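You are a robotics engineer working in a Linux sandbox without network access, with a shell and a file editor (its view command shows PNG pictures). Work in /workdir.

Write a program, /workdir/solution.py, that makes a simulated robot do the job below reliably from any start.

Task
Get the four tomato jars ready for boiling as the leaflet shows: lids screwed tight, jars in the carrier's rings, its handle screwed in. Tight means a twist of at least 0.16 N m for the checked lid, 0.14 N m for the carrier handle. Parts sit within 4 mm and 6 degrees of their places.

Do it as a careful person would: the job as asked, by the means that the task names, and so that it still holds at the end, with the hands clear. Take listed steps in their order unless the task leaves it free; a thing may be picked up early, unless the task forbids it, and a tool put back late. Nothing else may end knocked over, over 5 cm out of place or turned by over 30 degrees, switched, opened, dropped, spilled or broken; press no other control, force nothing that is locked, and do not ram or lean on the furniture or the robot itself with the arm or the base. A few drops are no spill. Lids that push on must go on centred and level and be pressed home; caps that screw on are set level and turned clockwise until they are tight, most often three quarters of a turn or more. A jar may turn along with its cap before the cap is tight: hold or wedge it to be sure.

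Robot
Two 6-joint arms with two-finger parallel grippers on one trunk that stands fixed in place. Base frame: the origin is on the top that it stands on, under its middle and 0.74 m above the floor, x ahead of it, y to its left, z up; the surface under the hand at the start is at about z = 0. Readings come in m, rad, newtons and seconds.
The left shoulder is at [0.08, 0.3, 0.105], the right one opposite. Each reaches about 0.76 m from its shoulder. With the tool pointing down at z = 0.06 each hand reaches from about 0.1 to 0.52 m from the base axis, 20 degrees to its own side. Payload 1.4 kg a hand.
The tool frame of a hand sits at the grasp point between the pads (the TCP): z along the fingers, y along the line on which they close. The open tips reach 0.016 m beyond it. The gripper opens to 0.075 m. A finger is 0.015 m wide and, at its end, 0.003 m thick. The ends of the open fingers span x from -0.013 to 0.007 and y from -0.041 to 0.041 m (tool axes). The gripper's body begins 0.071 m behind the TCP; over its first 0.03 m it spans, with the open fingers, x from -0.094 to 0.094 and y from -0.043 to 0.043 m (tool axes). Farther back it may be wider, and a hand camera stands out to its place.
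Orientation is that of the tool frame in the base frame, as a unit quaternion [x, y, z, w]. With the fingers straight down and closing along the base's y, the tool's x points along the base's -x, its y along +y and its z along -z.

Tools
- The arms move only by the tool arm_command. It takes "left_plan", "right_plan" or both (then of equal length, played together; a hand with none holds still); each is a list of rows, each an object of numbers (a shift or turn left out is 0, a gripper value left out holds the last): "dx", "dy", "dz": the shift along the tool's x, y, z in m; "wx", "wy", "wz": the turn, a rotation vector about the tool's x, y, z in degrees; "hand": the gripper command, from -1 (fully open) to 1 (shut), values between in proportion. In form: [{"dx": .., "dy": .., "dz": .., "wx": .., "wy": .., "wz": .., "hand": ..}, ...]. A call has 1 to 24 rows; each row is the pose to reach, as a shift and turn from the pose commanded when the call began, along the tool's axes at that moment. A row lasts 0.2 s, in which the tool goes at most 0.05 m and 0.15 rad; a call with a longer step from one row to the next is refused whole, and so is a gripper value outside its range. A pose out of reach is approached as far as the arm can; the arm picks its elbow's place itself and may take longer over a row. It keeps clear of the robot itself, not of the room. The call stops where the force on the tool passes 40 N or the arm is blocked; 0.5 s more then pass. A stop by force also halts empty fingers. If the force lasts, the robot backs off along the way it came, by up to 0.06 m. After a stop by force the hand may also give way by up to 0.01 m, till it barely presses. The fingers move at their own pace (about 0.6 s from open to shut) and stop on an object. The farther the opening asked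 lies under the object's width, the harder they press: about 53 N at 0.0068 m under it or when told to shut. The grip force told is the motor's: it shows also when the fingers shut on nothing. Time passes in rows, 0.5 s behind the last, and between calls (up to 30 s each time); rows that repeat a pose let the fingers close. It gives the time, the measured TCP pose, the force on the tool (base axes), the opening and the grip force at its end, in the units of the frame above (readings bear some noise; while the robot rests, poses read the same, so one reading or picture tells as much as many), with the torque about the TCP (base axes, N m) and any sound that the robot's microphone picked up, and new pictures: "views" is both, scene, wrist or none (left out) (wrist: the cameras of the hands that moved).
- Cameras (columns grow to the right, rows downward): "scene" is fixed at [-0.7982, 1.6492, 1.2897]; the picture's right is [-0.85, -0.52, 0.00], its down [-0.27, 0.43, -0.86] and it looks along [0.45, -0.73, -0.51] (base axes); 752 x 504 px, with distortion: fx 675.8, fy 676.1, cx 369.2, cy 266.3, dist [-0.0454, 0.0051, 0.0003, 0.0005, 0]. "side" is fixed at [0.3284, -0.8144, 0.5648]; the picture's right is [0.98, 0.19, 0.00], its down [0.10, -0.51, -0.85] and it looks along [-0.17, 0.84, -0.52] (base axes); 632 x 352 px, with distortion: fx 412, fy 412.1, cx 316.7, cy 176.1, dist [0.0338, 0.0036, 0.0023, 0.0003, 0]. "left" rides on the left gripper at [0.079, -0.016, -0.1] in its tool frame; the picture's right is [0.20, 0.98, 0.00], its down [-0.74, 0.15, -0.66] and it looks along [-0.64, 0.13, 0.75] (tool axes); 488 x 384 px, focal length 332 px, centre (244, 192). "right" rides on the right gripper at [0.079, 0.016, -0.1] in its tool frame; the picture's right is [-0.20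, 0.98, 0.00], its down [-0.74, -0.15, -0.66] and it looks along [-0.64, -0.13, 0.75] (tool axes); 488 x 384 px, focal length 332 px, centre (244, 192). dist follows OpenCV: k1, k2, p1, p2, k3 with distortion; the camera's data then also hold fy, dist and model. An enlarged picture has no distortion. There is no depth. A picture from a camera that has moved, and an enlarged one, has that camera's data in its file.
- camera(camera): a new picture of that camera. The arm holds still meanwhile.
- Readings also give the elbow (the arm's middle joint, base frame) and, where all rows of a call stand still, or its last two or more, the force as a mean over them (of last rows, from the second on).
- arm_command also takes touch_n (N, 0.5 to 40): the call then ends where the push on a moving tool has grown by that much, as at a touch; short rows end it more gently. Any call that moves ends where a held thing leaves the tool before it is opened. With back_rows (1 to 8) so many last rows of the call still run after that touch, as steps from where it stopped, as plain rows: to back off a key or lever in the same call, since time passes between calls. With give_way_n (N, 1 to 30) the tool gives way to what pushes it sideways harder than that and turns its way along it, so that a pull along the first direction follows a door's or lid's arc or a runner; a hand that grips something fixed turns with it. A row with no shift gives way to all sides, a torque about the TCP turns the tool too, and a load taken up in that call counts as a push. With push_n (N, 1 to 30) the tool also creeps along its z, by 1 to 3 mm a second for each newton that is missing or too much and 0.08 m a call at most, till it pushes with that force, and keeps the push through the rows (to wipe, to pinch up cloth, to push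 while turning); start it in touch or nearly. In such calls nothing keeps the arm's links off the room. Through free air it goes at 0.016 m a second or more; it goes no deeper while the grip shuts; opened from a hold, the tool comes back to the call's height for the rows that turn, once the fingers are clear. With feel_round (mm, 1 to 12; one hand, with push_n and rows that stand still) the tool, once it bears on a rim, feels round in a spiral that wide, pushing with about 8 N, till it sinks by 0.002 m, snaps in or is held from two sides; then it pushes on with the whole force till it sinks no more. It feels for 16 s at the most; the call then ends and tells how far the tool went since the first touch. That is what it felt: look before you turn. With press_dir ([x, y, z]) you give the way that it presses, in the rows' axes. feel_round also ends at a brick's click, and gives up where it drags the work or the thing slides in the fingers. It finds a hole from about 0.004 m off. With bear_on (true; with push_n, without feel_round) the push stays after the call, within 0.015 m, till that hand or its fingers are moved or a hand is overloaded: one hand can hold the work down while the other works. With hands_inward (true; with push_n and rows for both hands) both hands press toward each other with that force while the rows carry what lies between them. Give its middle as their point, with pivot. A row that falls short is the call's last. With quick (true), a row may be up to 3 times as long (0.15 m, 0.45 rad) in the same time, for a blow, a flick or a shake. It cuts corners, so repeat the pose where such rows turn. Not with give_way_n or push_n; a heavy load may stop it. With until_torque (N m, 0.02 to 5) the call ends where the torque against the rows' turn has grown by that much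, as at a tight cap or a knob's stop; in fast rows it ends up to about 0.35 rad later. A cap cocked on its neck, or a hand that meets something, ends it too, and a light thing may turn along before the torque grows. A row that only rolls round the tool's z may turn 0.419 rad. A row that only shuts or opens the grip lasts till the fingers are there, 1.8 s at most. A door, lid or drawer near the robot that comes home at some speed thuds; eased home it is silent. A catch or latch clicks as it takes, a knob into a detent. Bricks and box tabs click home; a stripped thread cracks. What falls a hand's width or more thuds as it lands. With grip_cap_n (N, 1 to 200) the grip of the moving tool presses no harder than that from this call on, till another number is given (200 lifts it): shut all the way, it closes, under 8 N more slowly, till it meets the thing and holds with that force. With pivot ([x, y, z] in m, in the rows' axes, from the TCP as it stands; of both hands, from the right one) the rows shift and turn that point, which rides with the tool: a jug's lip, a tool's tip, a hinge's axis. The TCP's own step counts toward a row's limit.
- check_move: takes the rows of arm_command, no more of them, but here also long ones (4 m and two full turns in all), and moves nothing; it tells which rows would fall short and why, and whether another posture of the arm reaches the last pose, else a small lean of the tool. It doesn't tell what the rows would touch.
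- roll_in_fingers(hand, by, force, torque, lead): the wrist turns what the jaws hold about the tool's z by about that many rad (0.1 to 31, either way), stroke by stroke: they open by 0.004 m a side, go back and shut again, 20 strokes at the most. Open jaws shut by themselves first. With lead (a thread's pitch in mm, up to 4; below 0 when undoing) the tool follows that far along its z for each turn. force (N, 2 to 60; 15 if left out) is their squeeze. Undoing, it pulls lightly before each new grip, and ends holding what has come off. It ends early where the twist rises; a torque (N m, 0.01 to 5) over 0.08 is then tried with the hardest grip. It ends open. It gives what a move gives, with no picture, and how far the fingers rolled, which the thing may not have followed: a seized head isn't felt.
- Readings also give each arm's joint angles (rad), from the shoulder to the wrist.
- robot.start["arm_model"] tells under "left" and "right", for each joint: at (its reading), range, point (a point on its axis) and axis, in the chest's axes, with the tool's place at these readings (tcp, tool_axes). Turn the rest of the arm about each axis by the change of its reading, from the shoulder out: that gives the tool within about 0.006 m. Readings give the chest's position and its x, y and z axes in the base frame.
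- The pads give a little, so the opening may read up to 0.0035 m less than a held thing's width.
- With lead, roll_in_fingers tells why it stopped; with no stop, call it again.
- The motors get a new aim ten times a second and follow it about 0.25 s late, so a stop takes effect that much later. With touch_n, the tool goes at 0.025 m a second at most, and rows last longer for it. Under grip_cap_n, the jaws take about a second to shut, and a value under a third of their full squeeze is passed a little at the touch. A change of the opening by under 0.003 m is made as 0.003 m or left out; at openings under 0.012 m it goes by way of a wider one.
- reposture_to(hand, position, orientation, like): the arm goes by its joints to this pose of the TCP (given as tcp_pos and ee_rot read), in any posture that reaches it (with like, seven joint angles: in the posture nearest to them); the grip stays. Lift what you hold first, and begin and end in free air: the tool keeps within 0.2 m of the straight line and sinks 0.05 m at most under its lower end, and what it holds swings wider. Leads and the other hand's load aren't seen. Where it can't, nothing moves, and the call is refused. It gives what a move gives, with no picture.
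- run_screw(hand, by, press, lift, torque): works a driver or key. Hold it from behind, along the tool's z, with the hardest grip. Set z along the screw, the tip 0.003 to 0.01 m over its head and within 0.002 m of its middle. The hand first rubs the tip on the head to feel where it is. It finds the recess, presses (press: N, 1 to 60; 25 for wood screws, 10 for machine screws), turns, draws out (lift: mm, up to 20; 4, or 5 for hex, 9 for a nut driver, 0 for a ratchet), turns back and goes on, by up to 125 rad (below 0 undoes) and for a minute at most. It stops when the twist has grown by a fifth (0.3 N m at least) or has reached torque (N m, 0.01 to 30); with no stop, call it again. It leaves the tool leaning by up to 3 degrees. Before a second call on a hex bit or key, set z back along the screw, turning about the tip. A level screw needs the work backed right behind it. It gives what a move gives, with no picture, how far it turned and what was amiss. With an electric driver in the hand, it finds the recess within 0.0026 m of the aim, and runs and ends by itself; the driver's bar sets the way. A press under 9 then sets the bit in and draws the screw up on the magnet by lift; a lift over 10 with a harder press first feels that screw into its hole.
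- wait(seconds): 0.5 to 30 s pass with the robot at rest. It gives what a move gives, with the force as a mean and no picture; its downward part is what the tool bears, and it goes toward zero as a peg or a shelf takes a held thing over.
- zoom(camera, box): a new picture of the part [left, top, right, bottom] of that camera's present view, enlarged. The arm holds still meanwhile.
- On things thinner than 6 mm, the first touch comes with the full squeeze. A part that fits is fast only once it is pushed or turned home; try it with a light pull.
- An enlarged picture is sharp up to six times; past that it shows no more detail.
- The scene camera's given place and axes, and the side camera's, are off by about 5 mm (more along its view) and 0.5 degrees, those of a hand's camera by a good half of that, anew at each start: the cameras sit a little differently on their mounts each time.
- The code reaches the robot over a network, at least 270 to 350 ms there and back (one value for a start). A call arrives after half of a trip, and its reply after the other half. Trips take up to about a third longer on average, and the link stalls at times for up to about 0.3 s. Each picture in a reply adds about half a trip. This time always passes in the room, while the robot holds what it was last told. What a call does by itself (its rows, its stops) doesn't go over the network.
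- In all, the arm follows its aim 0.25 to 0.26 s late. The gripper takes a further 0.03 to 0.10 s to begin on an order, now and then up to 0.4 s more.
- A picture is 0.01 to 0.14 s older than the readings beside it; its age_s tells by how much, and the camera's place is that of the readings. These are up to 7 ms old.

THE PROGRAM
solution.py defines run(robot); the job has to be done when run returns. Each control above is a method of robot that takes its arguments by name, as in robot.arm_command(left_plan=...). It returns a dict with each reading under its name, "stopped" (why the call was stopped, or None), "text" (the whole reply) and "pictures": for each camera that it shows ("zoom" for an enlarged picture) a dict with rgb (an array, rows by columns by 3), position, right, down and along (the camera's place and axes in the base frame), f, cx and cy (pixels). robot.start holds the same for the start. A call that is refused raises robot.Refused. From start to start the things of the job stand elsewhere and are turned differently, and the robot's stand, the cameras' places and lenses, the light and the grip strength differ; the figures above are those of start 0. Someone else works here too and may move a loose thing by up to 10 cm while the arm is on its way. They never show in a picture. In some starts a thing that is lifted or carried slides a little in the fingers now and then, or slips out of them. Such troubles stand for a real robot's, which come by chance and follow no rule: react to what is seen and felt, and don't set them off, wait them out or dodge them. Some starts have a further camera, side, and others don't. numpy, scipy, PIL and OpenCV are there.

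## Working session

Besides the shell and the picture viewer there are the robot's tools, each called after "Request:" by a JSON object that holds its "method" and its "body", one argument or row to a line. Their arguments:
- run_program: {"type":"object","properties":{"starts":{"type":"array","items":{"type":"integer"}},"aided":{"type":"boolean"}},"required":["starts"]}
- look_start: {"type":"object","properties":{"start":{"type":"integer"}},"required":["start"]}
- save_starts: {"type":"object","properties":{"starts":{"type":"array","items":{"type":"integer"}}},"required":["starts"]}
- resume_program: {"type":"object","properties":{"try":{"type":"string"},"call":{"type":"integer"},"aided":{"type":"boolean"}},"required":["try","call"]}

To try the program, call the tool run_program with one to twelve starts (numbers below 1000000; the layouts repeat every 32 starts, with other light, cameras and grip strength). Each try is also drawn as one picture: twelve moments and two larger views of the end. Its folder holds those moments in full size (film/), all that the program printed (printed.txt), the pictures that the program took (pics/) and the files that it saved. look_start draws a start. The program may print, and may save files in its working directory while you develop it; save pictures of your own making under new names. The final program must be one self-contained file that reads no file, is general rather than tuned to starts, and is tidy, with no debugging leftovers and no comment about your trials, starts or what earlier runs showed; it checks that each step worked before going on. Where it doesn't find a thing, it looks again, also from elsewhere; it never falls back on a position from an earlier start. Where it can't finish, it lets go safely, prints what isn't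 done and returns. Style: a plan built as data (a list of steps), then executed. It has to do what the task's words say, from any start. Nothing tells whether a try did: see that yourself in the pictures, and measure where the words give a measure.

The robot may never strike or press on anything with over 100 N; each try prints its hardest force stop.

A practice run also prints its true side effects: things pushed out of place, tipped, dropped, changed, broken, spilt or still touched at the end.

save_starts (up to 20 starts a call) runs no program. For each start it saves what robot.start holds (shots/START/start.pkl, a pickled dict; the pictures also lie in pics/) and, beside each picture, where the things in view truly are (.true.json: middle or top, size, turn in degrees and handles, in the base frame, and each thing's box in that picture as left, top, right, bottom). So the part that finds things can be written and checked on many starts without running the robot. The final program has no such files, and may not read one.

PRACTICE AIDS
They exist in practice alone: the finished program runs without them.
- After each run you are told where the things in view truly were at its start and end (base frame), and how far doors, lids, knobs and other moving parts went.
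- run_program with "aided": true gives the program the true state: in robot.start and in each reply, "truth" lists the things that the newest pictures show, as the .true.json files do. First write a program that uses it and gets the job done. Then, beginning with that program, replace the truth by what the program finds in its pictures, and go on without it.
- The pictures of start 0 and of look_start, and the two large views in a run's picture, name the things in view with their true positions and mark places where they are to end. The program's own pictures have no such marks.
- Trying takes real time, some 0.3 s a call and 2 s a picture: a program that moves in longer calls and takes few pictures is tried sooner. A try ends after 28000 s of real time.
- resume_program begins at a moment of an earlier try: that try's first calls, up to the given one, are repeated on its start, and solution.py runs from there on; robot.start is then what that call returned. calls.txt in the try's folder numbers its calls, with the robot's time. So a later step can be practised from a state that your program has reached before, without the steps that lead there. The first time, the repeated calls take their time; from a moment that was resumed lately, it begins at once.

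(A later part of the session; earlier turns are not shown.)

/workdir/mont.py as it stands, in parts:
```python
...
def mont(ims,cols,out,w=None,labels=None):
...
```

```bash
cd /workdir && cat src/e_see.py; sed -n 1,161p src/d_calib.py
```

```text
from d_calib import *  # DEV
# ---------------------------------------------------------------------------
# Colours
# ---------------------------------------------------------------------------


def ramp(value, zero, one):
    return np.clip((value - zero) / (one - zero), 0, 1)


def white_of(views):
    """A camera's colour cast, from the paper, the steel and the table's wood in its pictures."""
    pixels = np.vstack([view.rgb[::4, ::4].reshape(-1, 3) for view in views]).astype(float)
    pixels = pixels[(pixels.max(1) < 250) & (pixels.min(1) > 25)]
    blue = pixels[:, 2] / pixels.sum(1) * (pixels.min(1) > 110)
    white = np.array([1.04, 1.02, 0.94])
    if (blue > 0.28).sum() > 500:
        white = np.median(pixels[blue > np.percentile(blue[blue > 0.28], 40)], 0)
    r, g, b = (pixels / white).T
    wood = 3 * g - 2 * b - r > 0.05 * (r + g + b)
    if wood.sum() > 500:
        white[1] /= np.clip(np.percentile(((r + b) / (2 * g))[wood], 70), 0.95, 1.05)
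    return white / white.mean()


class Tones:
    """How red, how like wood and how dark a view is at given pixels, and whether these are in sight."""

    def __init__(self, view, pixels):
        flat = pixels.reshape(-1, pixels.shape[-2], 2)
        colour = sample(view.rgb, flat).reshape(pixels.shape[:-1] + (3,)) / view.arm.white.astype(np.float32)
        r, g, b = np.moveaxis(colour, -1, 0)
        total = r + g + b + 25
        self.red, self.wood = (r - 2 * g + b) / total, (3 * g - 2 * b - r) / total
        self.pure_red = (r - np.maximum(g, b)) / (r + 8)
        self.dark = np.log((3 * np.percentile(view.rgb[::16, ::16], 70) + 25) / total)
        self.free = sample(view.free, flat).reshape(total.shape) > 250


def plain(tones):
    return ramp(tones.wood, 0.075, 0.015)


def checked(tones):
    return ramp(tones.wood, 0.13, 0.02)


def gold(tones):
    return ramp(tones.wood, 0.11, 0.24)


def tomato(tones):
    return ramp(tones.red, 0.0, 0.4)


def behind_glass(tones):
    return ramp(tones.wood, 0.05, -0.1)


def dark(tones):
    return ramp(tones.dark, 0.5, 1.3)


def black(tones):
    return (ramp(tones.wood, 0.09, 0.03) + dark(tones)) / 2


def paler(tones):
    """How much lighter and yellower each cell of a chart is than those round it, from -1 to 1."""
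    dull, free = tones.dark + 4 * np.clip(tones.red, -0.06, 0), tones.free.astype(np.float32)
    return np.clip((cv2.blur(dull * free, (7, 7)) / (cv2.blur(free, (7, 7)) + 1e-3) - dull) / 0.08, -1, 1)


def glow(view, point):
    """How pure the purest patch of red is that a view shows round a point."""
    tones = Tones(view, view.project(apply(frame(point, view.T[:3, 3] - point), chart((0, 0), 0.02, 0.001, 0.0))))
    return cv2.blur(tones.pure_red * tones.free, (9, 9))[4:-4, 4:-4].max()


# ---------------------------------------------------------------------------
# Fitting outlines. A model lists cylinders along z: radius, low, high, colour.
# Without length it is a disc; with low above high, a disc sunk under a rim.
# ---------------------------------------------------------------------------

LID_TOP = [(0.0249, LID_H / 2, LID_H / 2, checked)]
LID_SIDE = [(LID_R, -LID_H / 2, 0.003, gold)]
JAR_TOP = [(0.0212, JAR_H / 2, 0.0345, tomato)]
JAR_SIDE = [(0.024, -0.036, 0.024, behind_glass), (0.021, 0.024, 0.036, behind_glass)]
# Bare steel mirrors the table along its edges, so it looks thinner than it is.
HANDLE_SIDE = [(0.0152, 0.044, 0.068, black), (0.0033, -0.048, 0.040, plain), (0.0098, -0.069, -0.0525, plain)]
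KNOB_TOP = [(0.0152, 0.044, 0.068, dark)]
STUD_END = [(0.003, PLATE_H - STUD_TOP, -0.0012, None), (0.002, 0, 0, None)]
SOCKET_END = [(0.0119, 0, 0.0147, None), (0.0119, 0.0147, 0.0147, None), (ROD_R, 0.02, 0.04, None)]


def outline(model, eye):
    """For each cylinder, the points of its outline from the eye, and the outline's direction there."""
    across = np.cross(Z, CIRCLE)
    for k, (radius, low, high, _) in enumerate(model):
        side = CIRCLE @ eye > radius
        if low >= high:
            shown = np.abs(CIRCLE @ eye - radius) * radius * (eye[2] - low) > (low - high) * norm(eye[:2]) ** 2 / 2
            shown &= eye[2] - low > 0.2 * norm(eye)
            yield (radius * CIRCLE + np.where(side, low, high)[:, None] * Z)[shown], across[shown]
            continue
        tops, bottoms = side != (eye[2] > high), side != (eye[2] < low)
        step = 1 if radius > 0.02 else 2
        points = [(radius * CIRCLE[tops] + high * Z)[::step], (radius * CIRCLE[bottoms] + low * Z)[::step]]
        along = [across[tops][::step], across[bottoms][::step]]
        if norm(eye[:2]) > 1.2 * radius:
            heights = np.arange(low + 0.002, high, 0.004)[:, None] * Z
            for sign in (1, -1):
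                a = np.arctan2(eye[1], eye[0]) + sign * np.arccos(radius / norm(eye[:2]))
                points.append(radius * rot(2, a)[:, 0] + heights)
                along.append(np.tile(Z, (len(heights), 1)))
        points, along = np.vstack(points), np.vstack(along)
        shown = np.ones(len(points), bool)
        rays = points[:, None] + unit(eye - points)[:, None] * np.arange(-0.15, 0.15, 0.003)[:, None]
        for other in model[:k] + model[k + 1:]:
            shown &= cylinder(pose(), *other[:3])(rays).min(1) > 0.001
        yield points[shown], along[shown]


def edges(view, model, T, shift, within):
    """Outline points in sight, their outward normals in the picture, how far out the edge lies, and if one does."""
    eye = apply(inv(T), view.T[:3, 3])
    scale = view.f / norm(eye)
    step = max(0.0004 * scale, 0.5)
    half = int(max(within * scale, 1.5) / step + 1)
    offsets = np.arange(-half - 3, half + 3) * step + step / 2
    found = []
    for (points, along), (_, low, high, colour) in zip(outline(model, eye), model):
        if not len(points):
            continue
        pixels = view.project(apply(T, points))
        ways = unit(view.project(apply(T, points + 1e-4 * along)) - pixels)
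        normals = ways[:, ::-1] * [1, -1]
        normals *= np.sign(((pixels - view.project(apply(T, (low + high) / 2 * Z))) * normals).sum(1))[:, None]
        lines = pixels[:, None] + shift[:2] + normals[:, None] * (offsets[:, None] + shift[2])
        tones = Tones(view, lines + ways[:, None] * np.array([-2, 0, 2])[:, None, None, None] * step)
        profile = colour(tones).mean(0)
        drop = ndimage.correlate1d(profile, np.array([2, 3, 3, -3, -3, -2]) / 8, axis=1)[:, 3:-2]
        drop *= ndimage.minimum_filter1d(tones.free.all(0), 6, axis=1)[:, 3:-2]
        at = np.clip((drop * (1 - 0.4 * np.linspace(-1, 1, 2 * half + 1) ** 2)).argmax(1), 1, 2 * half - 1)
        before, peak, after = (drop[np.arange(len(at)), at + k] for k in (-1, 0, 1))
        fine = np.clip((after - before) / np.maximum(4 * peak - 2 * before - 2 * after, 1e-3), -1, 1)
        sight = tones.free[1, :, half:half + 6].all(1)
        found.append([part[sight] for part in (points, normals, (at - half + fine) * step, peak > 0.2)])
    return [np.concatenate(parts) for parts in zip(*found)] or [np.zeros((0, 3)), np.zeros((0, 2)), np.zeros(0), np.zeros(0, bool)]


def fit_outline(model, guess, views, spread, within=0.012, trust_last=False):
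    """The pose whose outline best fits the edges in the views, with a share of fitting points for each view.

    spread is how far the guess may be off: level, in height, in heading (rad) and in slope (rad)."""
    T, shifts = guess, np.zeros((len(views), 3))
    level_axis = np.cross(Z, guess[:3, 2])
    axes = guess[:3, :3] if norm(level_axis) < 0.5 else frame(Z, guess[:3, 2])[:3, :3]
    moves = np.zeros((5, 6))
    moves[:3, :3], moves[3:, 3:] = np.diag(np.array(spread)[[0, 0, 1]]), (axes[:, :2] * spread[2:]).T
    loose = np.reshape([[0.003 * view.f, 0.003 * view.f, 0.35] for view in views], (-1, 3))
    if trust_last:
        loose[-1, :2] *= 0.1
    x = np.zeros(5 + loose.size)

    def posed(x):
        move = x[..., :5] @ moves
        return pose(guess[:3, 3] + move[..., :3], twist(move)[..., :3, :3] @ guess[:3, :3])
    for within in np.maximum(within * np.array([1, 0.7, 0.45, 0.3, 0.2, 0.1, 0.1]), 0.002):
        rows, gaps, doubts, shares = [np.zeros((0, len(x)))], [[]], [[]], []
        nearby = posed(x[:5] + 1e-3 * np.eye(5))
        for k, view in enumerate(views):
            points, normals, gap, hit = edges(view, model, T, shifts[k], within)
            scale = view.f / norm(view.T[:3, 3] - T[:3, 3])
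            shares.append(((hit & (np.abs(gap) < max(0.0012 * scale, 1.0))).sum(), len(hit)))
            change = view.project(apply(nearby, points[hit])) - view.project(apply(T, points[hit]))
            J = np.zeros((hit.sum(), len(x)))
            J[:, :5] = (change * normals[hit]).sum(-1).T / 1e-3
            J[:, 5 + 3 * k:8 + 3 * k] = np.column_stack([normals, np.ones(len(hit))])[hit] * loose[k]
            rows.append(J)
            gaps.append(gap[hit])
            doubts.append(np.full(hit.sum(), np.hypot(0.7, max(0.0005, within / 5) * scale)))
        J, gap, doubt = np.vstack(rows), np.concatenate(gaps), np.concatenate(doubts)
        step = np.zeros(len(x))
        for _ in range(5):
            weight = 1 / (doubt ** 2 + (gap - J @ step) ** 2)
            step = np.linalg.solve(J.T * weight @ J + np.eye(len(x)), J.T @ (weight * gap) - x)
        x += step
        T, shifts = posed(x), x[5:].reshape(-1, 3) * loose
    return T, np.reshape(shares, (-1, 2))


def fit_checks(view, T):
    """A lid's pose from the checks on its top, which show a tilt better than its outline does; None if they don't fit.

    Their contrast is evened out, and where glare washes them out they do not count."""
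    disc = chart((0, 0), 0.022, 0.001, LID_H / 2)
    tones = Tones(view, view.project(apply(T, disc)))
    inside = tones.free & (norm(disc[..., :2]) < 0.022)

    def local_mean(values):
        return ndimage.gaussian_filter(values * inside, 4.5) / (ndimage.gaussian_filter(1.0 * inside, 4.5) + 1e-6)
    red = tones.pure_red - local_mean(tones.pure_red)
    contrast = np.sqrt(local_mean(red ** 2)) * inside
    used = contrast > 0.25 * contrast.max()
    if used.sum() < 400:
        return None
    red, rays = red[used] / (contrast[used] + 0.02), apply(T, disc[used]) - view.T[:3, 3]
    spread = np.array([0.003, 0.003, 0.003, 0.15, 0.15, 0])

    def misfit(x):
        local = inv(T @ twist(x * spread) @ turn(2, x[5]))
        eye, ways = apply(local, view.T[:3, 3]), rays @ local[:3, :3].T
        spots = (eye + ways * (LID_H / 2 - eye[2]) / ways[:, 2:])[:, :2]
        return np.r_[0.82 * np.tanh(2 * np.sin(spots * 2 * np.pi / CHECKS)).sum(1) - red / red.std(), x[:5]]
    heading = min(rad(np.arange(0, 360, 4)), key=lambda a: norm(misfit(np.r_[np.zeros(5), a])))
    best = min((least_squares(misfit, [0, 0, 0, 0, tilt, heading], max_nfev=20) for tilt in (-1.5, 0, 1.5)), key=lambda fit: fit.cost)
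    return T @ twist(best.x * spread) if best.fun.std() < 0.6 else None


def match_edges(view, model, near, reach, before=None):
    """Where, level with a near place, an upright model lies best on a picture's edges, and how well (up to 1).

    Edges that an earlier picture from the same place shows too do not count."""
    scale = view.f / norm(view.T[:3, 3] - near)

    def slopes(view):
        light = cv2.GaussianBlur(np.log(view.rgb.astype(np.float32).mean(-1) + 40), (0, 0), 0.0002 * scale)
        return np.dstack(np.gradient(light)[::-1]) * np.float32(0.001 * scale)
    slope = slopes(view)
    if before is not None:
        slope *= np.minimum(norm(slope - slopes(before)) / (norm(slope) + 1e-3), 1)[..., None]
    for step in (reach / 40, 0.00003):
        parts = [part for body in model for part in outline([body], view.T[:3, 3] - near)]
        points, along = (np.vstack(rows) for rows in zip(*parts))
        ways = unit(view.project(near + points + 1e-4 * along) - view.project(near + points))
        places = chart(near, 40 * step, step, near[2]).reshape(-1, 3)
        there = sample(slope, view.project(places[:, None] + points))
        strength = np.abs((there * ways[:, ::-1] * [1, -1]).sum(-1)) - np.abs((there * ways).sum(-1))
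        score = (strength / (norm(there) + 0.15)).mean(1)
        near = places[score.argmax()]
    return near, score.max()
from c_arm import *  # DEV
# ---------------------------------------------------------------------------
# The carrier's drain holes: they place the carrier and calibrate the arms
# ---------------------------------------------------------------------------


def sample(image, pixels, border=0):
    """The picture's values at a 2-d array of pixel positions."""
    pixels = np.clip(pixels, -9, 9999).astype(np.float32)
    return cv2.remap(image, pixels[..., 0], pixels[..., 1], cv2.INTER_LINEAR, borderValue=(border,) * 4)


def chart(centre, half, cell, height):
    """The points of a level square, as rows (y) of columns (x)."""
    x, y = np.meshgrid(np.arange(-half, half, cell) + centre[0], np.arange(-half, half, cell) + centre[1])
    return np.stack([x, y, np.full_like(x, height)], -1)


def peaks(score, size, least):
    """Rows and columns of the local maxima, the strongest first."""
    top = (score >= cv2.dilate(score, np.ones((size, size), np.uint8))) & (score > least)
    rows, columns = np.nonzero(top)
    order = np.argsort(-score[rows, columns])
    return rows[order], columns[order]


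def dark_spots(view, centre, half):
    """Pixels of hole-sized dark spots on a grey ground."""
    cell = 0.0006
    points = chart(centre, half, cell, PLATE_H)
    pixels = view.project(points)
    flat = sample(view.rgb.astype(np.float32), pixels)
    seen = cv2.erode(sample(view.free, pixels), np.ones((11, 11))) > 250
    light = np.log(flat.mean(-1) + 10)
    soft = cv2.GaussianBlur(light, (0, 0), 1.3)
    around = [np.roll(soft, (round(8.5 * np.sin(a)), round(8.5 * np.cos(a))), (0, 1)) for a in np.arange(12) * np.pi / 6]
    contrast = np.min(around, 0) - cv2.GaussianBlur(light, (0, 0), 2.2)
    ground = cv2.GaussianBlur(flat, (0, 0), 6)
    grey = (ground[..., 0] - ground[..., 2]) < 0.33 * ground[..., 0]
    spots = []
    for row, column in list(zip(*peaks(contrast * (seen & grey), 11, 0.1)))[:80]:
        near = np.s_[row - 8:row + 9, column - 8:column + 9]
        if soft[near].shape == (17, 17):
            depth = np.clip((soft[row, column] + contrast[row, column] - soft[near]) / contrast[row, column] - 0.25, 0, 0.5)
            depth *= norm(np.moveaxis(np.mgrid[-8:9, -8:9], 0, -1)) < 8.3
            if depth.sum() > 15:
                spots.append((points[near] * depth[..., None]).sum((0, 1)) / depth.sum())
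    return view.project(np.reshape(spots, (-1, 3)))


class Sighting:
    """The camera's pose in the carrier's frame, as the holes in one picture give it."""

    def __init__(self, view, camera, weight, holes):
        self.view, self.camera, self.weight, self.holes = view, camera, weight, holes

    def carrier(self, like=None):
        """The carrier's pose; of its two alike turns the one nearer to a given pose."""
        if like is not None and (self.view.T @ inv(self.camera))[:3, 0] @ like[:3, 0] < 0:
            self.camera = turn(2, np.pi) @ self.camera
        return self.view.T @ inv(self.camera)


def laid_flat(T, height=0.0):
    return pose([T[0, 3], T[1, 3], height], rot(2, np.arctan2(T[1, 0], T[0, 0])))


def sight_carrier(view, near, half=0.14, least=13):
    """A sighting of the empty carrier round a place; None if too few of its holes show."""
    spots = dark_spots(view, near, half)
    if len(spots) < least:
        return None
    flat = view.on_level(spots, PLATE_H)
    flat_tree, pixel_tree = cKDTree(flat), cKDTree(spots)
    guesses = []
    for yaw in rad(np.arange(0, 180, 4)):
        model = HOLES @ rot(2, yaw).T
        middles = (flat[:, None] - model[::7]).reshape(-1, 3)
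        votes = np.exp(-(flat_tree.query(middles[:, None] + model, distance_upper_bound=0.012)[0] / 0.005) ** 2).sum(1)
        guesses += [(votes[k], pose(middles[k], rot(2, yaw))) for k in np.argsort(-votes)[:3]]
    scale = view.f / norm(view.T[:3, 3] - flat.mean(0))
    best = None
    for _, guess in sorted(guesses, key=lambda g: -g[0])[:10]:
        camera, shift = inv(guess) @ view.T, np.zeros(6)
        for tolerance in (0.007, 0.004, 0.002, 0.001):
            gap, match = pixel_tree.query(view.project(HOLES, camera @ twist(shift)))
            used = gap < max(tolerance * scale, 1.0)
            if used.sum() < 0.6 * least:
                break

            def misfit(x):
                pixels = view.project(HOLES[used], camera @ twist(x)) - spots[match[used]]
                return np.r_[pixels.ravel() / np.hypot(0.25, 0.00012 * scale), x / 0.1]
            fit = least_squares(misfit, shift, method="lm")
            shift = fit.x
        else:
            rings = len(set(np.nonzero(used)[0] // 7))
            score = used.sum() - 0.1 * fit.cost
            if used.sum() >= least and rings >= 3 and (best is None or score > best[0]):
                best = score, camera @ twist(shift), fit.jac, used
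    if best is None:
        return None
    _, camera, jacobian, used = best
    doubt = inv(jacobian.T @ jacobian) + np.diag(np.r_[np.full(3, 0.0004), np.full(3, rad(0.1))] ** 2)
    sighting = Sighting(view, camera, np.linalg.cholesky(inv(doubt)).T, used)
    return sighting if angle(sighting.carrier()[:3, 2], Z) < rad(12) else None


def track_carrier(view, carrier, rings):
    """The carrier's likeliest pose after a shift; how many holes of these empty rings show there, and how many fail to."""
    spots = view.on_level(dark_spots(view, carrier[:3, 3], 0.2), PLATE_H)
    tree, holes = cKDTree(np.r_[spots, [Z]]), (rings[:, None] + RING_HOLES).reshape(-1, 3)

    def best(options, blur):
        points = apply(options, holes)
        hit = np.exp(-(tree.query(points, distance_upper_bound=0.01)[0] / blur) ** 2)
        hits, misses = hit.sum(1), ((1 - hit) * (sample(view.free, view.project(points)) > 250)).sum(1)
        change = untwist(inv(carrier) @ options)
        k = np.argmax(hits - 0.5 * misses - 12 * norm(change[:, :3]) - 1.2 * np.abs(change[:, 5]))
        return options[k], hits[k], misses[k]
    turned = pose(R=carrier[:3, :3]) @ turn(2, rad(np.arange(-24, 25, 4)))
    options = pose(spots * [1, 1, 0])[:, None, None] @ turned[:, None] @ pose(-rings)
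    found = best(np.r_[[carrier], options.reshape(-1, 4, 4)], 0.005)
    for step in (0.001, 0.0003):
        x, y, arc = grid(*[step * np.arange(-5, 6)] * 3)
        found = best(found[0] @ pose(np.column_stack([x, y, 0 * x]), rot(2, arc / 0.06)), 2 * step + 0.0013)
    return found


def calibrate(arms, sightings, carrier):
    """Fit the arms' errors and the carrier's pose to the sightings; those that don't agree are left out."""
    n = len(ERROR_MEAN)
    for sighting in sightings:
        sighting.carrier(carrier)
    sightings = sorted(sightings, key=lambda s: arms.index(s.view.arm))

    def misfit(x):
        C = carrier @ twist(np.r_[x[0], x[1], 0, 0, 0, x[2]])
        parts, priors = [], [x[3:]]
        for arm, z in zip(arms, x[3:].reshape(-1, n)):
            errors = ERROR_MEAN + ERROR_SPREAD * z
            group = [s for s in sightings if s.view.arm is arm]
            tools = arm.true_pose(np.array([HOME] + [s.view.q for s in group]), 0.0, errors)
            priors.append((tools[0] - forward(arm.hand, HOME))[:3, 3] / 0.002)
            if group:
                off = untwist(inv(C @ np.array([s.camera for s in group])) @ tools[1:] @ arm.given_mount @ twist(errors[12:18]))
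                off = np.einsum("nij,nj->ni", np.array([s.weight for s in group]), off)
                parts.append((off / (1 + (norm(off)[:, None] / 6) ** 2) ** 0.25).ravel())
        return np.concatenate(parts + priors)
    x = np.r_[np.zeros(3), *[(arm.errors - ERROR_MEAN) / ERROR_SPREAD for arm in arms]]
    while sightings:
        x = least_squares(misfit, x, method="lm", ftol=1e-4).x
        worst = norm(misfit(x)[:6 * len(sightings)].reshape(-1, 6))
        if worst.max() < 6:
            break
        del sightings[worst.argmax()]
    for arm, z in zip(arms, x[3:].reshape(-1, n)):
        arm.errors = ERROR_MEAN + ERROR_SPREAD * z
    for sighting in sightings:
        sighting.view.refresh()
    return carrier @ twist(np.r_[x[0], x[1], 0, 0, 0, x[2]]), sightings
```

```bash
cd /workdir && cat mont.py; ls runs/048_start96004/pics | head -8; cat runs/048_start96004/pics/$(ls runs/048_start96004/pics | grep json | sed -n 60p); awk '$2>120 && $2<640 {printf "%s:%s:%s ", $1, $2, substr($4,1,1)}' runs/048_start96004/calls.txt
```

```text
import sys,cv2,numpy as np
def mont(ims,cols,out,w=None,labels=None):
    ims=[cv2.imread(i) if isinstance(i,str) else i for i in ims]
    if w: ims=[cv2.resize(i,(w,int(i.shape[0]*w/i.shape[1])),interpolation=cv2.INTER_AREA if w<i.shape[1] else cv2.INTER_CUBIC) for i in ims]
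    H=max(i.shape[0] for i in ims);W=max(i.shape[1] for i in ims)
    rows=(len(ims)+cols-1)//cols
    o=np.zeros((rows*H,cols*W,3),np.uint8)
    for k,i in enumerate(ims):
        i=i.copy()
        if labels: cv2.putText(i,str(labels[k]),(3,14),0,0.5,(0,255,255),1,cv2.LINE_AA)
        o[k//cols*H:k//cols*H+i.shape[0],k%cols*W:k%cols*W+i.shape[1]]=i
    cv2.imwrite(out,o)
if __name__=='__main__':
    import os
    mont(sys.argv[4:],int(sys.argv[2]),sys.argv[1],int(sys.argv[3]) or None,[os.path.basename(a)[:-4] for a in sys.argv[4:]])
000_left.json
000_left.png
000_right.json
000_right.png
000_scene.json
000_scene.png
000_side.json
000_side.png
{"position": [0.1741, 0.1047, 0.4296], "right": [-0.9525, 0.1188, -0.2803], "down": [0.1004, 0.9918, 0.0793], "along": [0.2875, 0.0474, -0.9566], "f": 332.0, "cx": 244.0, "cy": 192.0, "age_s": 0.132}65:120.3:a 66:120.6:z 67:126.6:a 68:129.1:a 69:133.2:a 70:133.5:z 71:136.4:a 72:136.8:z 73:141.1:a 74:141.5:z 75:143.9:a 76:144.3:z 77:147.9:a 78:148.2:z 79:152.6:a 80:153.0:z 81:155.5:a 82:155.9:z 83:160.2:a 84:160.6:z 85:172.6:a 86:172.9:z 87:175.7:a 88:176.1:z 89:181.0:a 90:181.4:z 91:183.8:a 92:187.5:a 93:187.8:z 94:191.6:a 95:191.9:z 96:195.5:a 97:197.9:a 98:198.2:z 99:201.5:a 100:201.8:z 101:204.2:a 102:204.5:z 103:210.6:a 104:213.9:a 105:214.3:z 106:220.2:a 107:222.0:a 108:222.4:z 109:225.1:a 110:225.4:c 111:230.1:a 112:230.5:z 113:234.4:a 114:234.8:z 115:240.2:a 116:240.6:z 117:242.0:a 118:245.4:a 119:246.5:a 120:247.8:a 121:250.1:a 122:253.0:a 123:253.4:c 124:253.9:c 125:255.9:a 126:257.0:a 127:258.1:a 128:259.2:a 129:260.3:a 130:261.4:a 131:262.5:a 132:263.5:a 133:267.2:a 134:270.9:a 135:271.2:c 136:272.7:a 137:274.6:a 138:278.0:a 139:278.4:z 140:282.1:a 141:282.5:z 142:285.9:a 143:286.2:c 144:292.6:a 145:292.9:z 146:297.2:a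 147:297.6:z 148:300.6:a 149:301.0:z 150:304.7:a 151:305.8:a 152:306.9:a 153:308.1:a 154:310.3:a 155:313.4:a 156:313.8:c 157:315.1:a 158:315.5:c 159:317.7:a 160:318.8:a 161:319.9:a 162:321.0:a 163:322.1:a 164:325.8:a 165:329.5:a 166:333.1:a 167:333.5:c 168:335.0:a 169:336.7:a 170:339.6:a 171:340.1:z 172:343.0:a 173:343.4:z 174:346.2:a 175:346.5:c 176:350.2:a 177:350.5:z 178:354.4:a 179:354.8:z 180:357.9:a 181:358.2:z 182:361.8:a 183:362.9:a 184:364.0:a 185:365.1:a 186:366.3:a 187:368.4:a 188:374.2:a 189:378.5:a 190:378.9:c 191:380.2:a 192:380.5:c 193:382.9:a 194:384.0:a 195:385.0:a 196:386.1:a 197:387.1:a 198:388.3:a 199:392.0:a 200:395.7:a 201:396.0:c 202:397.5:a 203:399.4:a 204:402.1:a 205:402.4:z 206:406.4:a 207:406.7:z 208:410.9:a 209:411.2:c 210:429.6:a 211:430.0:z 212:432.9:a 213:433.3:z 214:455.4:a 215:456.7:a 216:457.1:z 217:458.4:a 218:461.6:a 219:462.8:a 220:463.8:a 221:464.9:a 222:466.2:a 223:468.5:a 224:471.2:a 225:471.5:c 226:474.2:a 227:475.3:a 228:476.3:a 229:477.4:a 230:478.5:a 231:482.2:a 232:485.9:a 233:487.2:a 234:488.9:a 235:490.8:a 236:491.2:z 237:493.9:a 238:494.2:z 239:507.8:a 240:508.1:z 241:509.4:a 242:512.5:a 243:513.6:a 244:514.7:a 245:515.8:a 246:517.1:a 247:519.7:a 248:525.4:a 249:528.5:a 250:528.9:c 251:530.3:a 252:532.8:a 253:533.8:a 254:534.9:a 255:536.0:a 256:537.0:a 257:538.1:a 258:539.3:a 259:540.5:a 260:544.1:a 261:547.8:a 262:549.1:a 263:550.8:a 264:556.8:a 265:560.0:a 266:560.4:z 267:563.6:a 268:564.0:z 269:566.5:a 270:566.9:z 271:572.2:a 272:572.6:z 273:576.3:a 274:577.4:a 275:578.7:a 276:580.9:a 277:585.5:a 278:585.9:c 279:586.4:c 280:588.7:a 281:589.8:a 282:590.9:a 283:592.0:a 284:593.1:a 285:596.8:a 286:600.4:a 287:604.2:a 288:604.5:c 289:606.0:a 290:608.0:a 291:610.4:a 292:610.8:z 293:615.1:a 294:615.5:z 295:619.7:a 296:624.2:a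 297:624.5:z 298:627.5:a 299:627.8:z 300:633.8:a 301:634.9:a 302:635.3:z 
```

```bash
cd /workdir && ls runs/048_start96004/pics | grep png | sed -n 40,130p | tr '\n' ' '; cat dev/vv.py | head -30; cat src/f_find.py | sed -n 1,130p
```

```text
1000_left.png 1003_right.png 1005_right.png 1008_right.png 1010_right.png 1012_right.png 1014_right.png 1016_right.png 1018_right.png 1020_right.png 1022_right.png 1024_right.png 1027_left.png 1029_left.png 102_zoom.png 1032_left.png 1035_left.png 1037_left.png 1039_left.png 1041_left.png 1043_left.png 1045_left.png 1047_left.png 1049_left.png 104_zoom.png 1052_right.png 1054_right.png 1057_right.png 1059_right.png 1061_right.png 1063_right.png 1065_right.png 1067_right.png 1069_right.png 106_zoom.png 1071_right.png 1073_right.png 1075_zoom.png 1077_zoom.png 1080_left.png 1083_left.png 1085_left.png 1087_left.png 1090_left.png 1092_left.png 1094_left.png 1096_left.png 1098_left.png 109_zoom.png 1100_left.png 1103_right.png 1105_right.png 1108_right.png 1110_right.png 1112_right.png 1114_right.png 1116_right.png 1118_right.png 111_zoom.png 1120_right.png 1122_right.png 1124_right.png 1126_zoom.png 1129_zoom.png 1131_zoom.png 1134_zoom.png 1137_left.png 1139_left.png 113_zoom.png 1141_left.png 1144_left.png 1146_left.png 1151_left.png 1153_left.png 1156_left.png 1158_left.png 1160_left.png 1162_left.png 1164_left.png 1166_left.png 1168_left.png 1170_left.png 1172_left.png 1175_right.png 1177_right.png 117_zoom.png 1180_right.png 1182_right.png 1184_right.png 1186_right.png 1188_right.png import sys,pickle,cv2;sys.path[:0]=['..','../src']
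from mont import mont
D=pickle.load(open(f'../runs/{sys.argv[1]}/views.pkl','rb'))
V=[(i,v) for i,v in enumerate(D['views']) if eval(sys.argv[2])]
mont([v['rgb'][:,:,::-1] for i,v in V],int(sys.argv[3]),sys.argv[5] if len(sys.argv)>5 else '../v/a.png',int(sys.argv[4]),[i for i,v in V])
from e_see import *  # DEV
# ---------------------------------------------------------------------------
# The kinds of parts, and finding them in pictures from above
# ---------------------------------------------------------------------------


class Kind:
    """Parts of one kind: how many, their weight (kg), their shape as cylinders and as spheres, and their ways to rest.

    A way to rest is the tilt of the part's axis and the height of its middle."""

    def __init__(self, name, count, weight, body, spheres, rests):
        self.name, self.count, self.weight, self.body, self.rests = name, count, weight, body, rests
        self.spheres = np.array(spheres, float)
        self.radius = max(radius for radius, _, _ in body)
        self.half = max(high for _, _, high in body)


JAR = Kind("jar", 4, 0.25, [(JAR_R, -JAR_H / 2, JAR_H / 2)],
           [(0, 0, z, 0.029) for z in (-0.013, 0.013)] + [(*(0.018 * p + z * Z), 0.012) for p in CIRCLE[::8] for z in (-0.031, 0.031)],
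           [(0, JAR_H / 2), (np.pi / 2, JAR_R)])
LID = Kind("lid", 4, 0.0, [(LID_R, -LID_H / 2, LID_H / 2)], [(*(0.018 * p), 0.011) for p in [0 * Z, *CIRCLE[::6]]],
           [(0, LID_H / 2), (rad(89), LID_R), (np.pi, LID_H / 2)])
HANDLE = Kind("handle", 1, 0.08, [(KNOB_R, HANDLE_L / 2 - KNOB_L, HANDLE_L / 2), (ROD_R, -HANDLE_L / 2, HANDLE_L / 2),
                                  (SOCKET_R, -HANDLE_L / 2, SOCKET_L - HANDLE_L / 2)],
              [(0, 0, -0.06, 0.015), (0, 0, 0.055, 0.019)] + [(0, 0, z, 0.009) for z in (-0.036, -0.014, 0.008, 0.028)],
              [(rad(88.2), (KNOB_R + SOCKET_R) / 2)])


class Thing:
    """A part, with its middle and axis: toward a jar's mouth, a lid's top, the handle's knob."""

    def __init__(self, kind, T, views=()):
        self.kind, self.T, self.views = kind, T, list(views)
        self.seat = None
        self.turned, self.down, self.tight, self.mouth_seen = 0.0, False, False, False
        self.missed_at = None

    @property
    def at(self):
        return self.T[:3, 3]

    @property
    def upright(self):
        return self.T[2, 2] > 0.8

    @property
    def model(self):
        lying, standing = {JAR: (JAR_SIDE, JAR_TOP), LID: (LID_SIDE, LID_TOP), HANDLE: (HANDLE_SIDE, KNOB_TOP)}[self.kind]
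        return standing if self.upright else lying

    def spheres(self):
        return np.column_stack([apply(self.T, self.kind.spheres[:, :3]), self.kind.spheres[:, 3]])

    def shapes(self):
        return [cylinder(self.T, *part) for part in self.kind.body]

    def gap_to(self, other):
        """The distance from its axis to another thing's surface."""
        axis = apply(self.T, np.linspace(-1, 1, 7)[:, None] * max(self.kind.half - 0.015, 0) * Z)
        return min(shape(axis).min() for shape in other.shapes())

    def in_sight(self, view):
        """The share of its outline that a view could show."""
        eye = apply(inv(self.T), view.T[:3, 3])
        points = apply(self.T, np.vstack([part for part, _ in outline(self.model, eye)]))
        return (sample(view.free, view.project(points)[None]) > 250).mean() if len(points) > 10 else 0.0

    def looks_right(self, view):
        """Whether its middle (the handle's knob) has the right colour in a view; an overturned lid is known by its inside."""
        radius, low, high, _ = self.model[0]
        eye = apply(inv(self.T), view.T[:3, 3])
        face = frame((low + high) / 2 * Z, eye if low < high else Z)
        tones = Tones(view, view.project(apply(self.T @ face, radius * CIRCLE * np.array([0.2, 0.45, 0.7])[:, None, None])))
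        if tones.free.mean() < 0.3:
            return False
        red, least_red = tones.red[tones.free].mean(), np.percentile(tones.red[tones.free], 15)
        darkness = np.median(tones.dark[tones.free])
        if self.kind is HANDLE:
            return red < 0.05 and darkness > 0.45
        if self.kind is JAR and self.upright:
            return least_red > 0.12 and red > 0.17
        if self.kind is JAR:
            return red > (0.025 if darkness > 0.5 else 0.045) and darkness > -0.15
        if self.upright:
            return plain(tones)[tones.free].mean() > 0.7 and least_red < 0.1 and (red > 0.025 or darkness < -0.1)
        return eye[2] < 0 and gold(tones)[tones.free].mean() > 0.6


CELL = 0.003
CORNER = np.array([-0.06, -0.63])


class Chart:
    """The table from above at one height, merged from several views."""

    def __init__(self, views, height):
        x, y = np.meshgrid(CORNER[0] + CELL * np.arange(230), CORNER[1] + CELL * np.arange(440))
        self.points = np.stack([x, y, np.full_like(x, height)], -1)
        sums = np.zeros((7,) + x.shape, np.float32)
        for view in views:
            tones = Tones(view, view.project(self.points))
            way = view.T[:3, 3] - self.points
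            weight = tones.free * way[..., 2] ** 2 / norm(way) ** 4
            for total, value in zip(sums, [plain(tones), ramp(tones.red, 0.02, 0.1), ramp(tones.red, 0.12, 0.25),
                                           ramp(tones.dark, 0.5, 1.1), gold(tones), paler(tones), 1]):
                total += weight * value
        self.plain, self.reddish, self.red, self.dark, self.gold, self.paler = sums[:-1] / (sums[-1] + 0.05)

    def best(self, terms, headings, size):
        """For each cell the best score over the headings, and that heading.

        A term is a layer, a factor and a test of points in a template's frame; it adds the layer's mean there."""
        local = chart((0, 0), (size // CELL + 0.5) * CELL, CELL, 0.0) + [CELL / 2, CELL / 2, 0]
        score, heading = np.full(self.plain.shape, -9.0), np.zeros(self.plain.shape)
        for a in headings:
            x, y, _ = np.moveaxis(local @ rot(2, a), -1, 0)
            total = 0
            for layer, factor, test in terms:
                kernel = test(x, y).astype(np.float32)
                total = total + cv2.filter2D(layer, -1, factor * kernel / kernel.sum(), borderType=cv2.BORDER_CONSTANT)
            heading[total > score] = a
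            score = np.maximum(score, total)
        return score, heading

    def search(self, terms, headings, size, least, apart, allowed=True, most=8):
        """Level poses of the best matches."""
        score, heading = self.best(terms, headings, size)
        cells = list(zip(*peaks(score * allowed, int(apart / CELL) * 2 + 1, least)))[:most]
        return [pose(self.points[cell], rot(2, heading[cell])) for cell in cells]
```

```bash
cd /workdir && cat > dev/pv.py <<'E'
import sys,os,re;sys.path[:0]=['/workdir']
from mont import mont
d=f'/workdir/runs/{sys.argv[1]}/pics/';a,b=int(sys.argv[2]),int(sys.argv[3])
fs=sorted([f for f in os.listdir(d) if f.endswith('png') and a<=int(f.split('_')[0])<=b],key=lambda f:int(f.split('_')[0]))
print(len(fs));mont([d+f for f in fs],int(sys.argv[4]),sys.argv[6] if len(sys.argv)>6 else '/workdir/v/a.png',int(sys.argv[5]),[f[:-4] for f in fs])
E
python3 dev/pv.py 048_start96004 140 180 4 380; awk '$2>760 && $2<1200 {printf "%s:%d:%s ", $1, $2, substr($4,1,1)}' runs/048_start96004/calls.txt
```

```text
10
365:768:a 366:773:a 367:774:a 368:776:a 369:777:a 370:778:a 371:779:a 372:780:a 373:786:a 374:787:a 375:788:a 376:790:a 377:791:a 378:792:a 379:793:a 380:795:a 381:801:a 382:803:a 383:805:a 384:806:a 385:808:a 386:809:a 387:811:a 388:812:a 389:816:a 390:817:a 391:819:a 392:824:a 393:827:a 394:828:z 395:831:a 396:831:z 397:836:a 398:841:a 399:841:z 400:844:a 401:844:z 402:848:a 403:848:z 404:851:a 405:851:z 406:864:a 407:869:a 408:870:z 409:871:a 410:872:a 411:875:a 412:876:a 413:877:a 414:878:a 415:879:a 416:880:a 417:882:a 418:886:a 419:887:c 420:888:a 421:890:a 422:891:a 423:892:a 424:893:a 425:894:a 426:898:a 427:902:a 428:902:c 429:904:a 430:905:a 431:906:a 432:907:a 433:908:a 434:909:a 435:910:a 436:911:a 437:912:a 438:916:a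 439:916:c 440:918:a 441:919:a 442:920:a 443:921:a 444:922:a 445:923:a 446:924:a 447:925:a 448:927:a 449:930:a 450:931:c 451:932:a 452:933:a 453:934:a 454:936:a 455:937:a 456:938:a 457:939:a 458:940:a 459:941:a 460:945:a 461:945:c 462:947:a 463:948:a 464:949:a 465:950:a 466:951:a 467:952:a 468:953:a 469:954:a 470:955:a 471:959:a 472:959:c 473:961:a 474:962:a 475:963:a 476:964:a 477:965:a 478:966:a 479:968:a 480:969:a 481:970:a 482:974:a 483:974:c 484:975:a 485:976:a 486:978:a 487:979:a 488:980:a 489:981:a 490:982:a 491:983:a 492:984:a 493:988:a 494:988:c 495:990:a 496:991:a 497:992:a 498:993:a 499:994:a 500:995:a 501:996:a 502:998:a 503:999:a 504:1002:a 505:1003:c 506:1004:a 507:1006:a 508:1008:a 509:1009:a 510:1011:a 511:1013:a 512:1014:a 513:1016:a 514:1018:a 515:1020:a 516:1023:a 517:1027:a 518:1031:a 519:1034:a 520:1038:a 521:1042:a 522:1045:a 523:1049:a 524:1053:a 525:1054:a 526:1055:a 527:1060:a 528:1063:a 529:1066:a 530:1067:c 531:1070:a 532:1070:c 533:1076:a 534:1079:a 535:1080:c 536:1082:a 537:1082:c 538:1085:a 539:1085:c 540:1088:a 541:1089:c 542:1091:a 543:1091:c 544:1093:a 545:1094:c 546:1096:a 547:1096:c 548:1099:a 549:1100:c 550:1102:a 551:1103:c 552:1106:a 553:1110:a 554:1110:c 555:1114:a 556:1114:c 557:1120:a 558:1123:a 559:1123:c 560:1126:a 561:1126:c 562:1129:a 563:1129:c 564:1132:a 565:1132:c 566:1135:a 567:1135:c 568:1137:a 569:1137:c 570:1140:a 571:1140:c 572:1143:a 573:1143:c 574:1146:a 575:1146:c 576:1155:a 577:1159:a 578:1159:z 579:1162:a 580:1163:z 581:1165:a 582:1166:z 583:1169:a 584:1169:z 585:1173:a 586:1176:a 587:1177:c 588:1180:a 589:1181:c 590:1187:a 591:1190:a 592:1190:c 593:1192:a 594:1193:c 595:1195:a 596:1196:c 597:1198:a 598:1199:c 
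```

View /workdir/v/a.png

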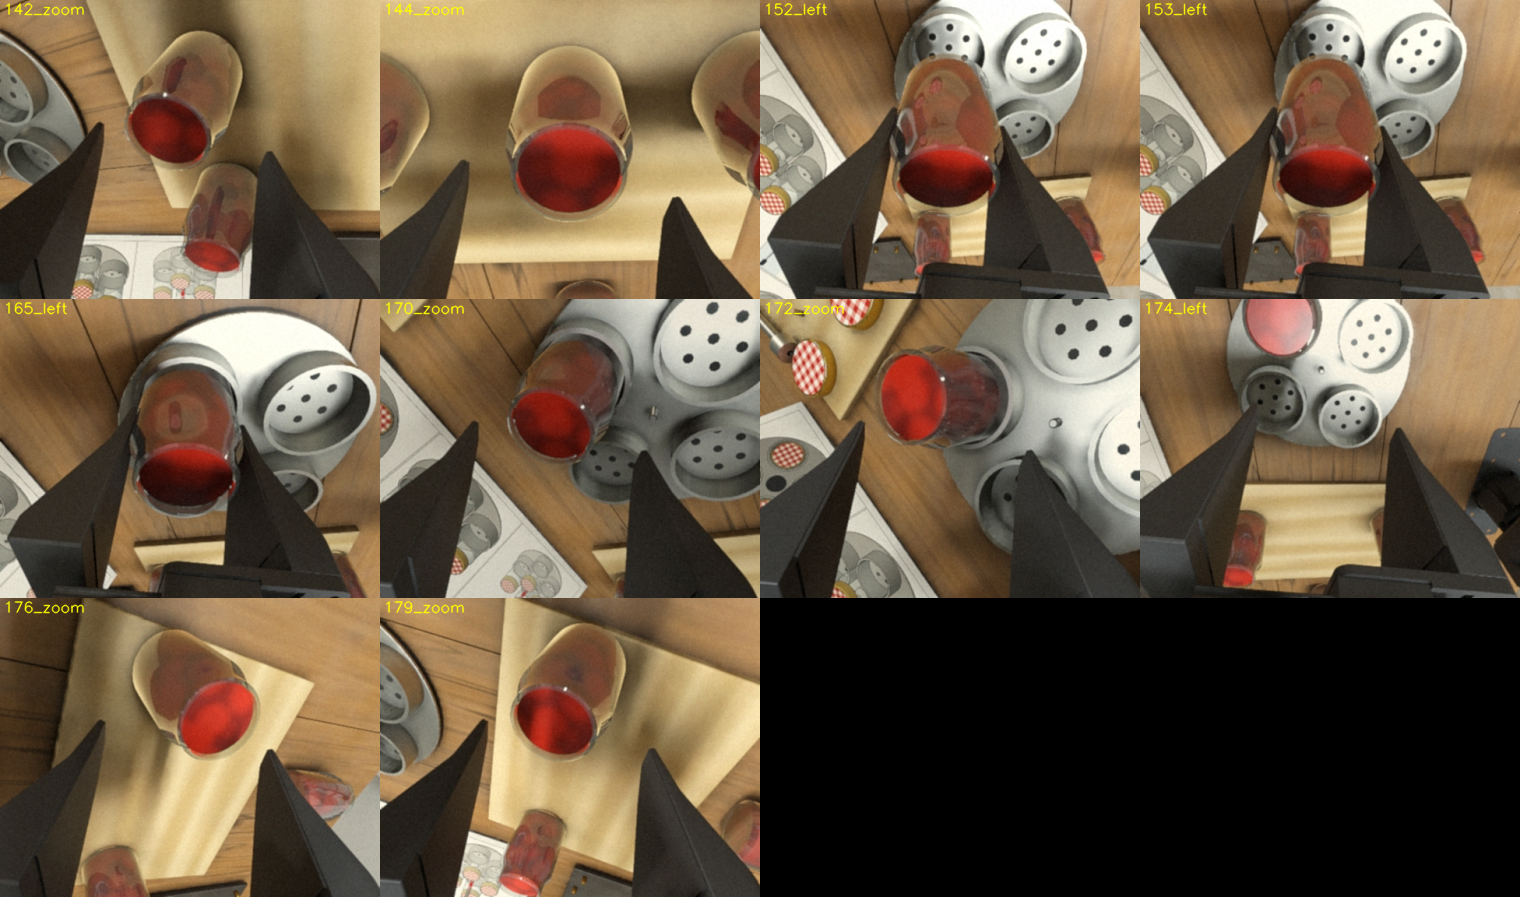

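```bash
cd /workdir && python3 dev/pv.py 048_start96004 180 212 4 330 v/a.png;  python3 dev/pv.py 048_start96004 405 530 4 380 v/b.png
```

```text
8
15
```

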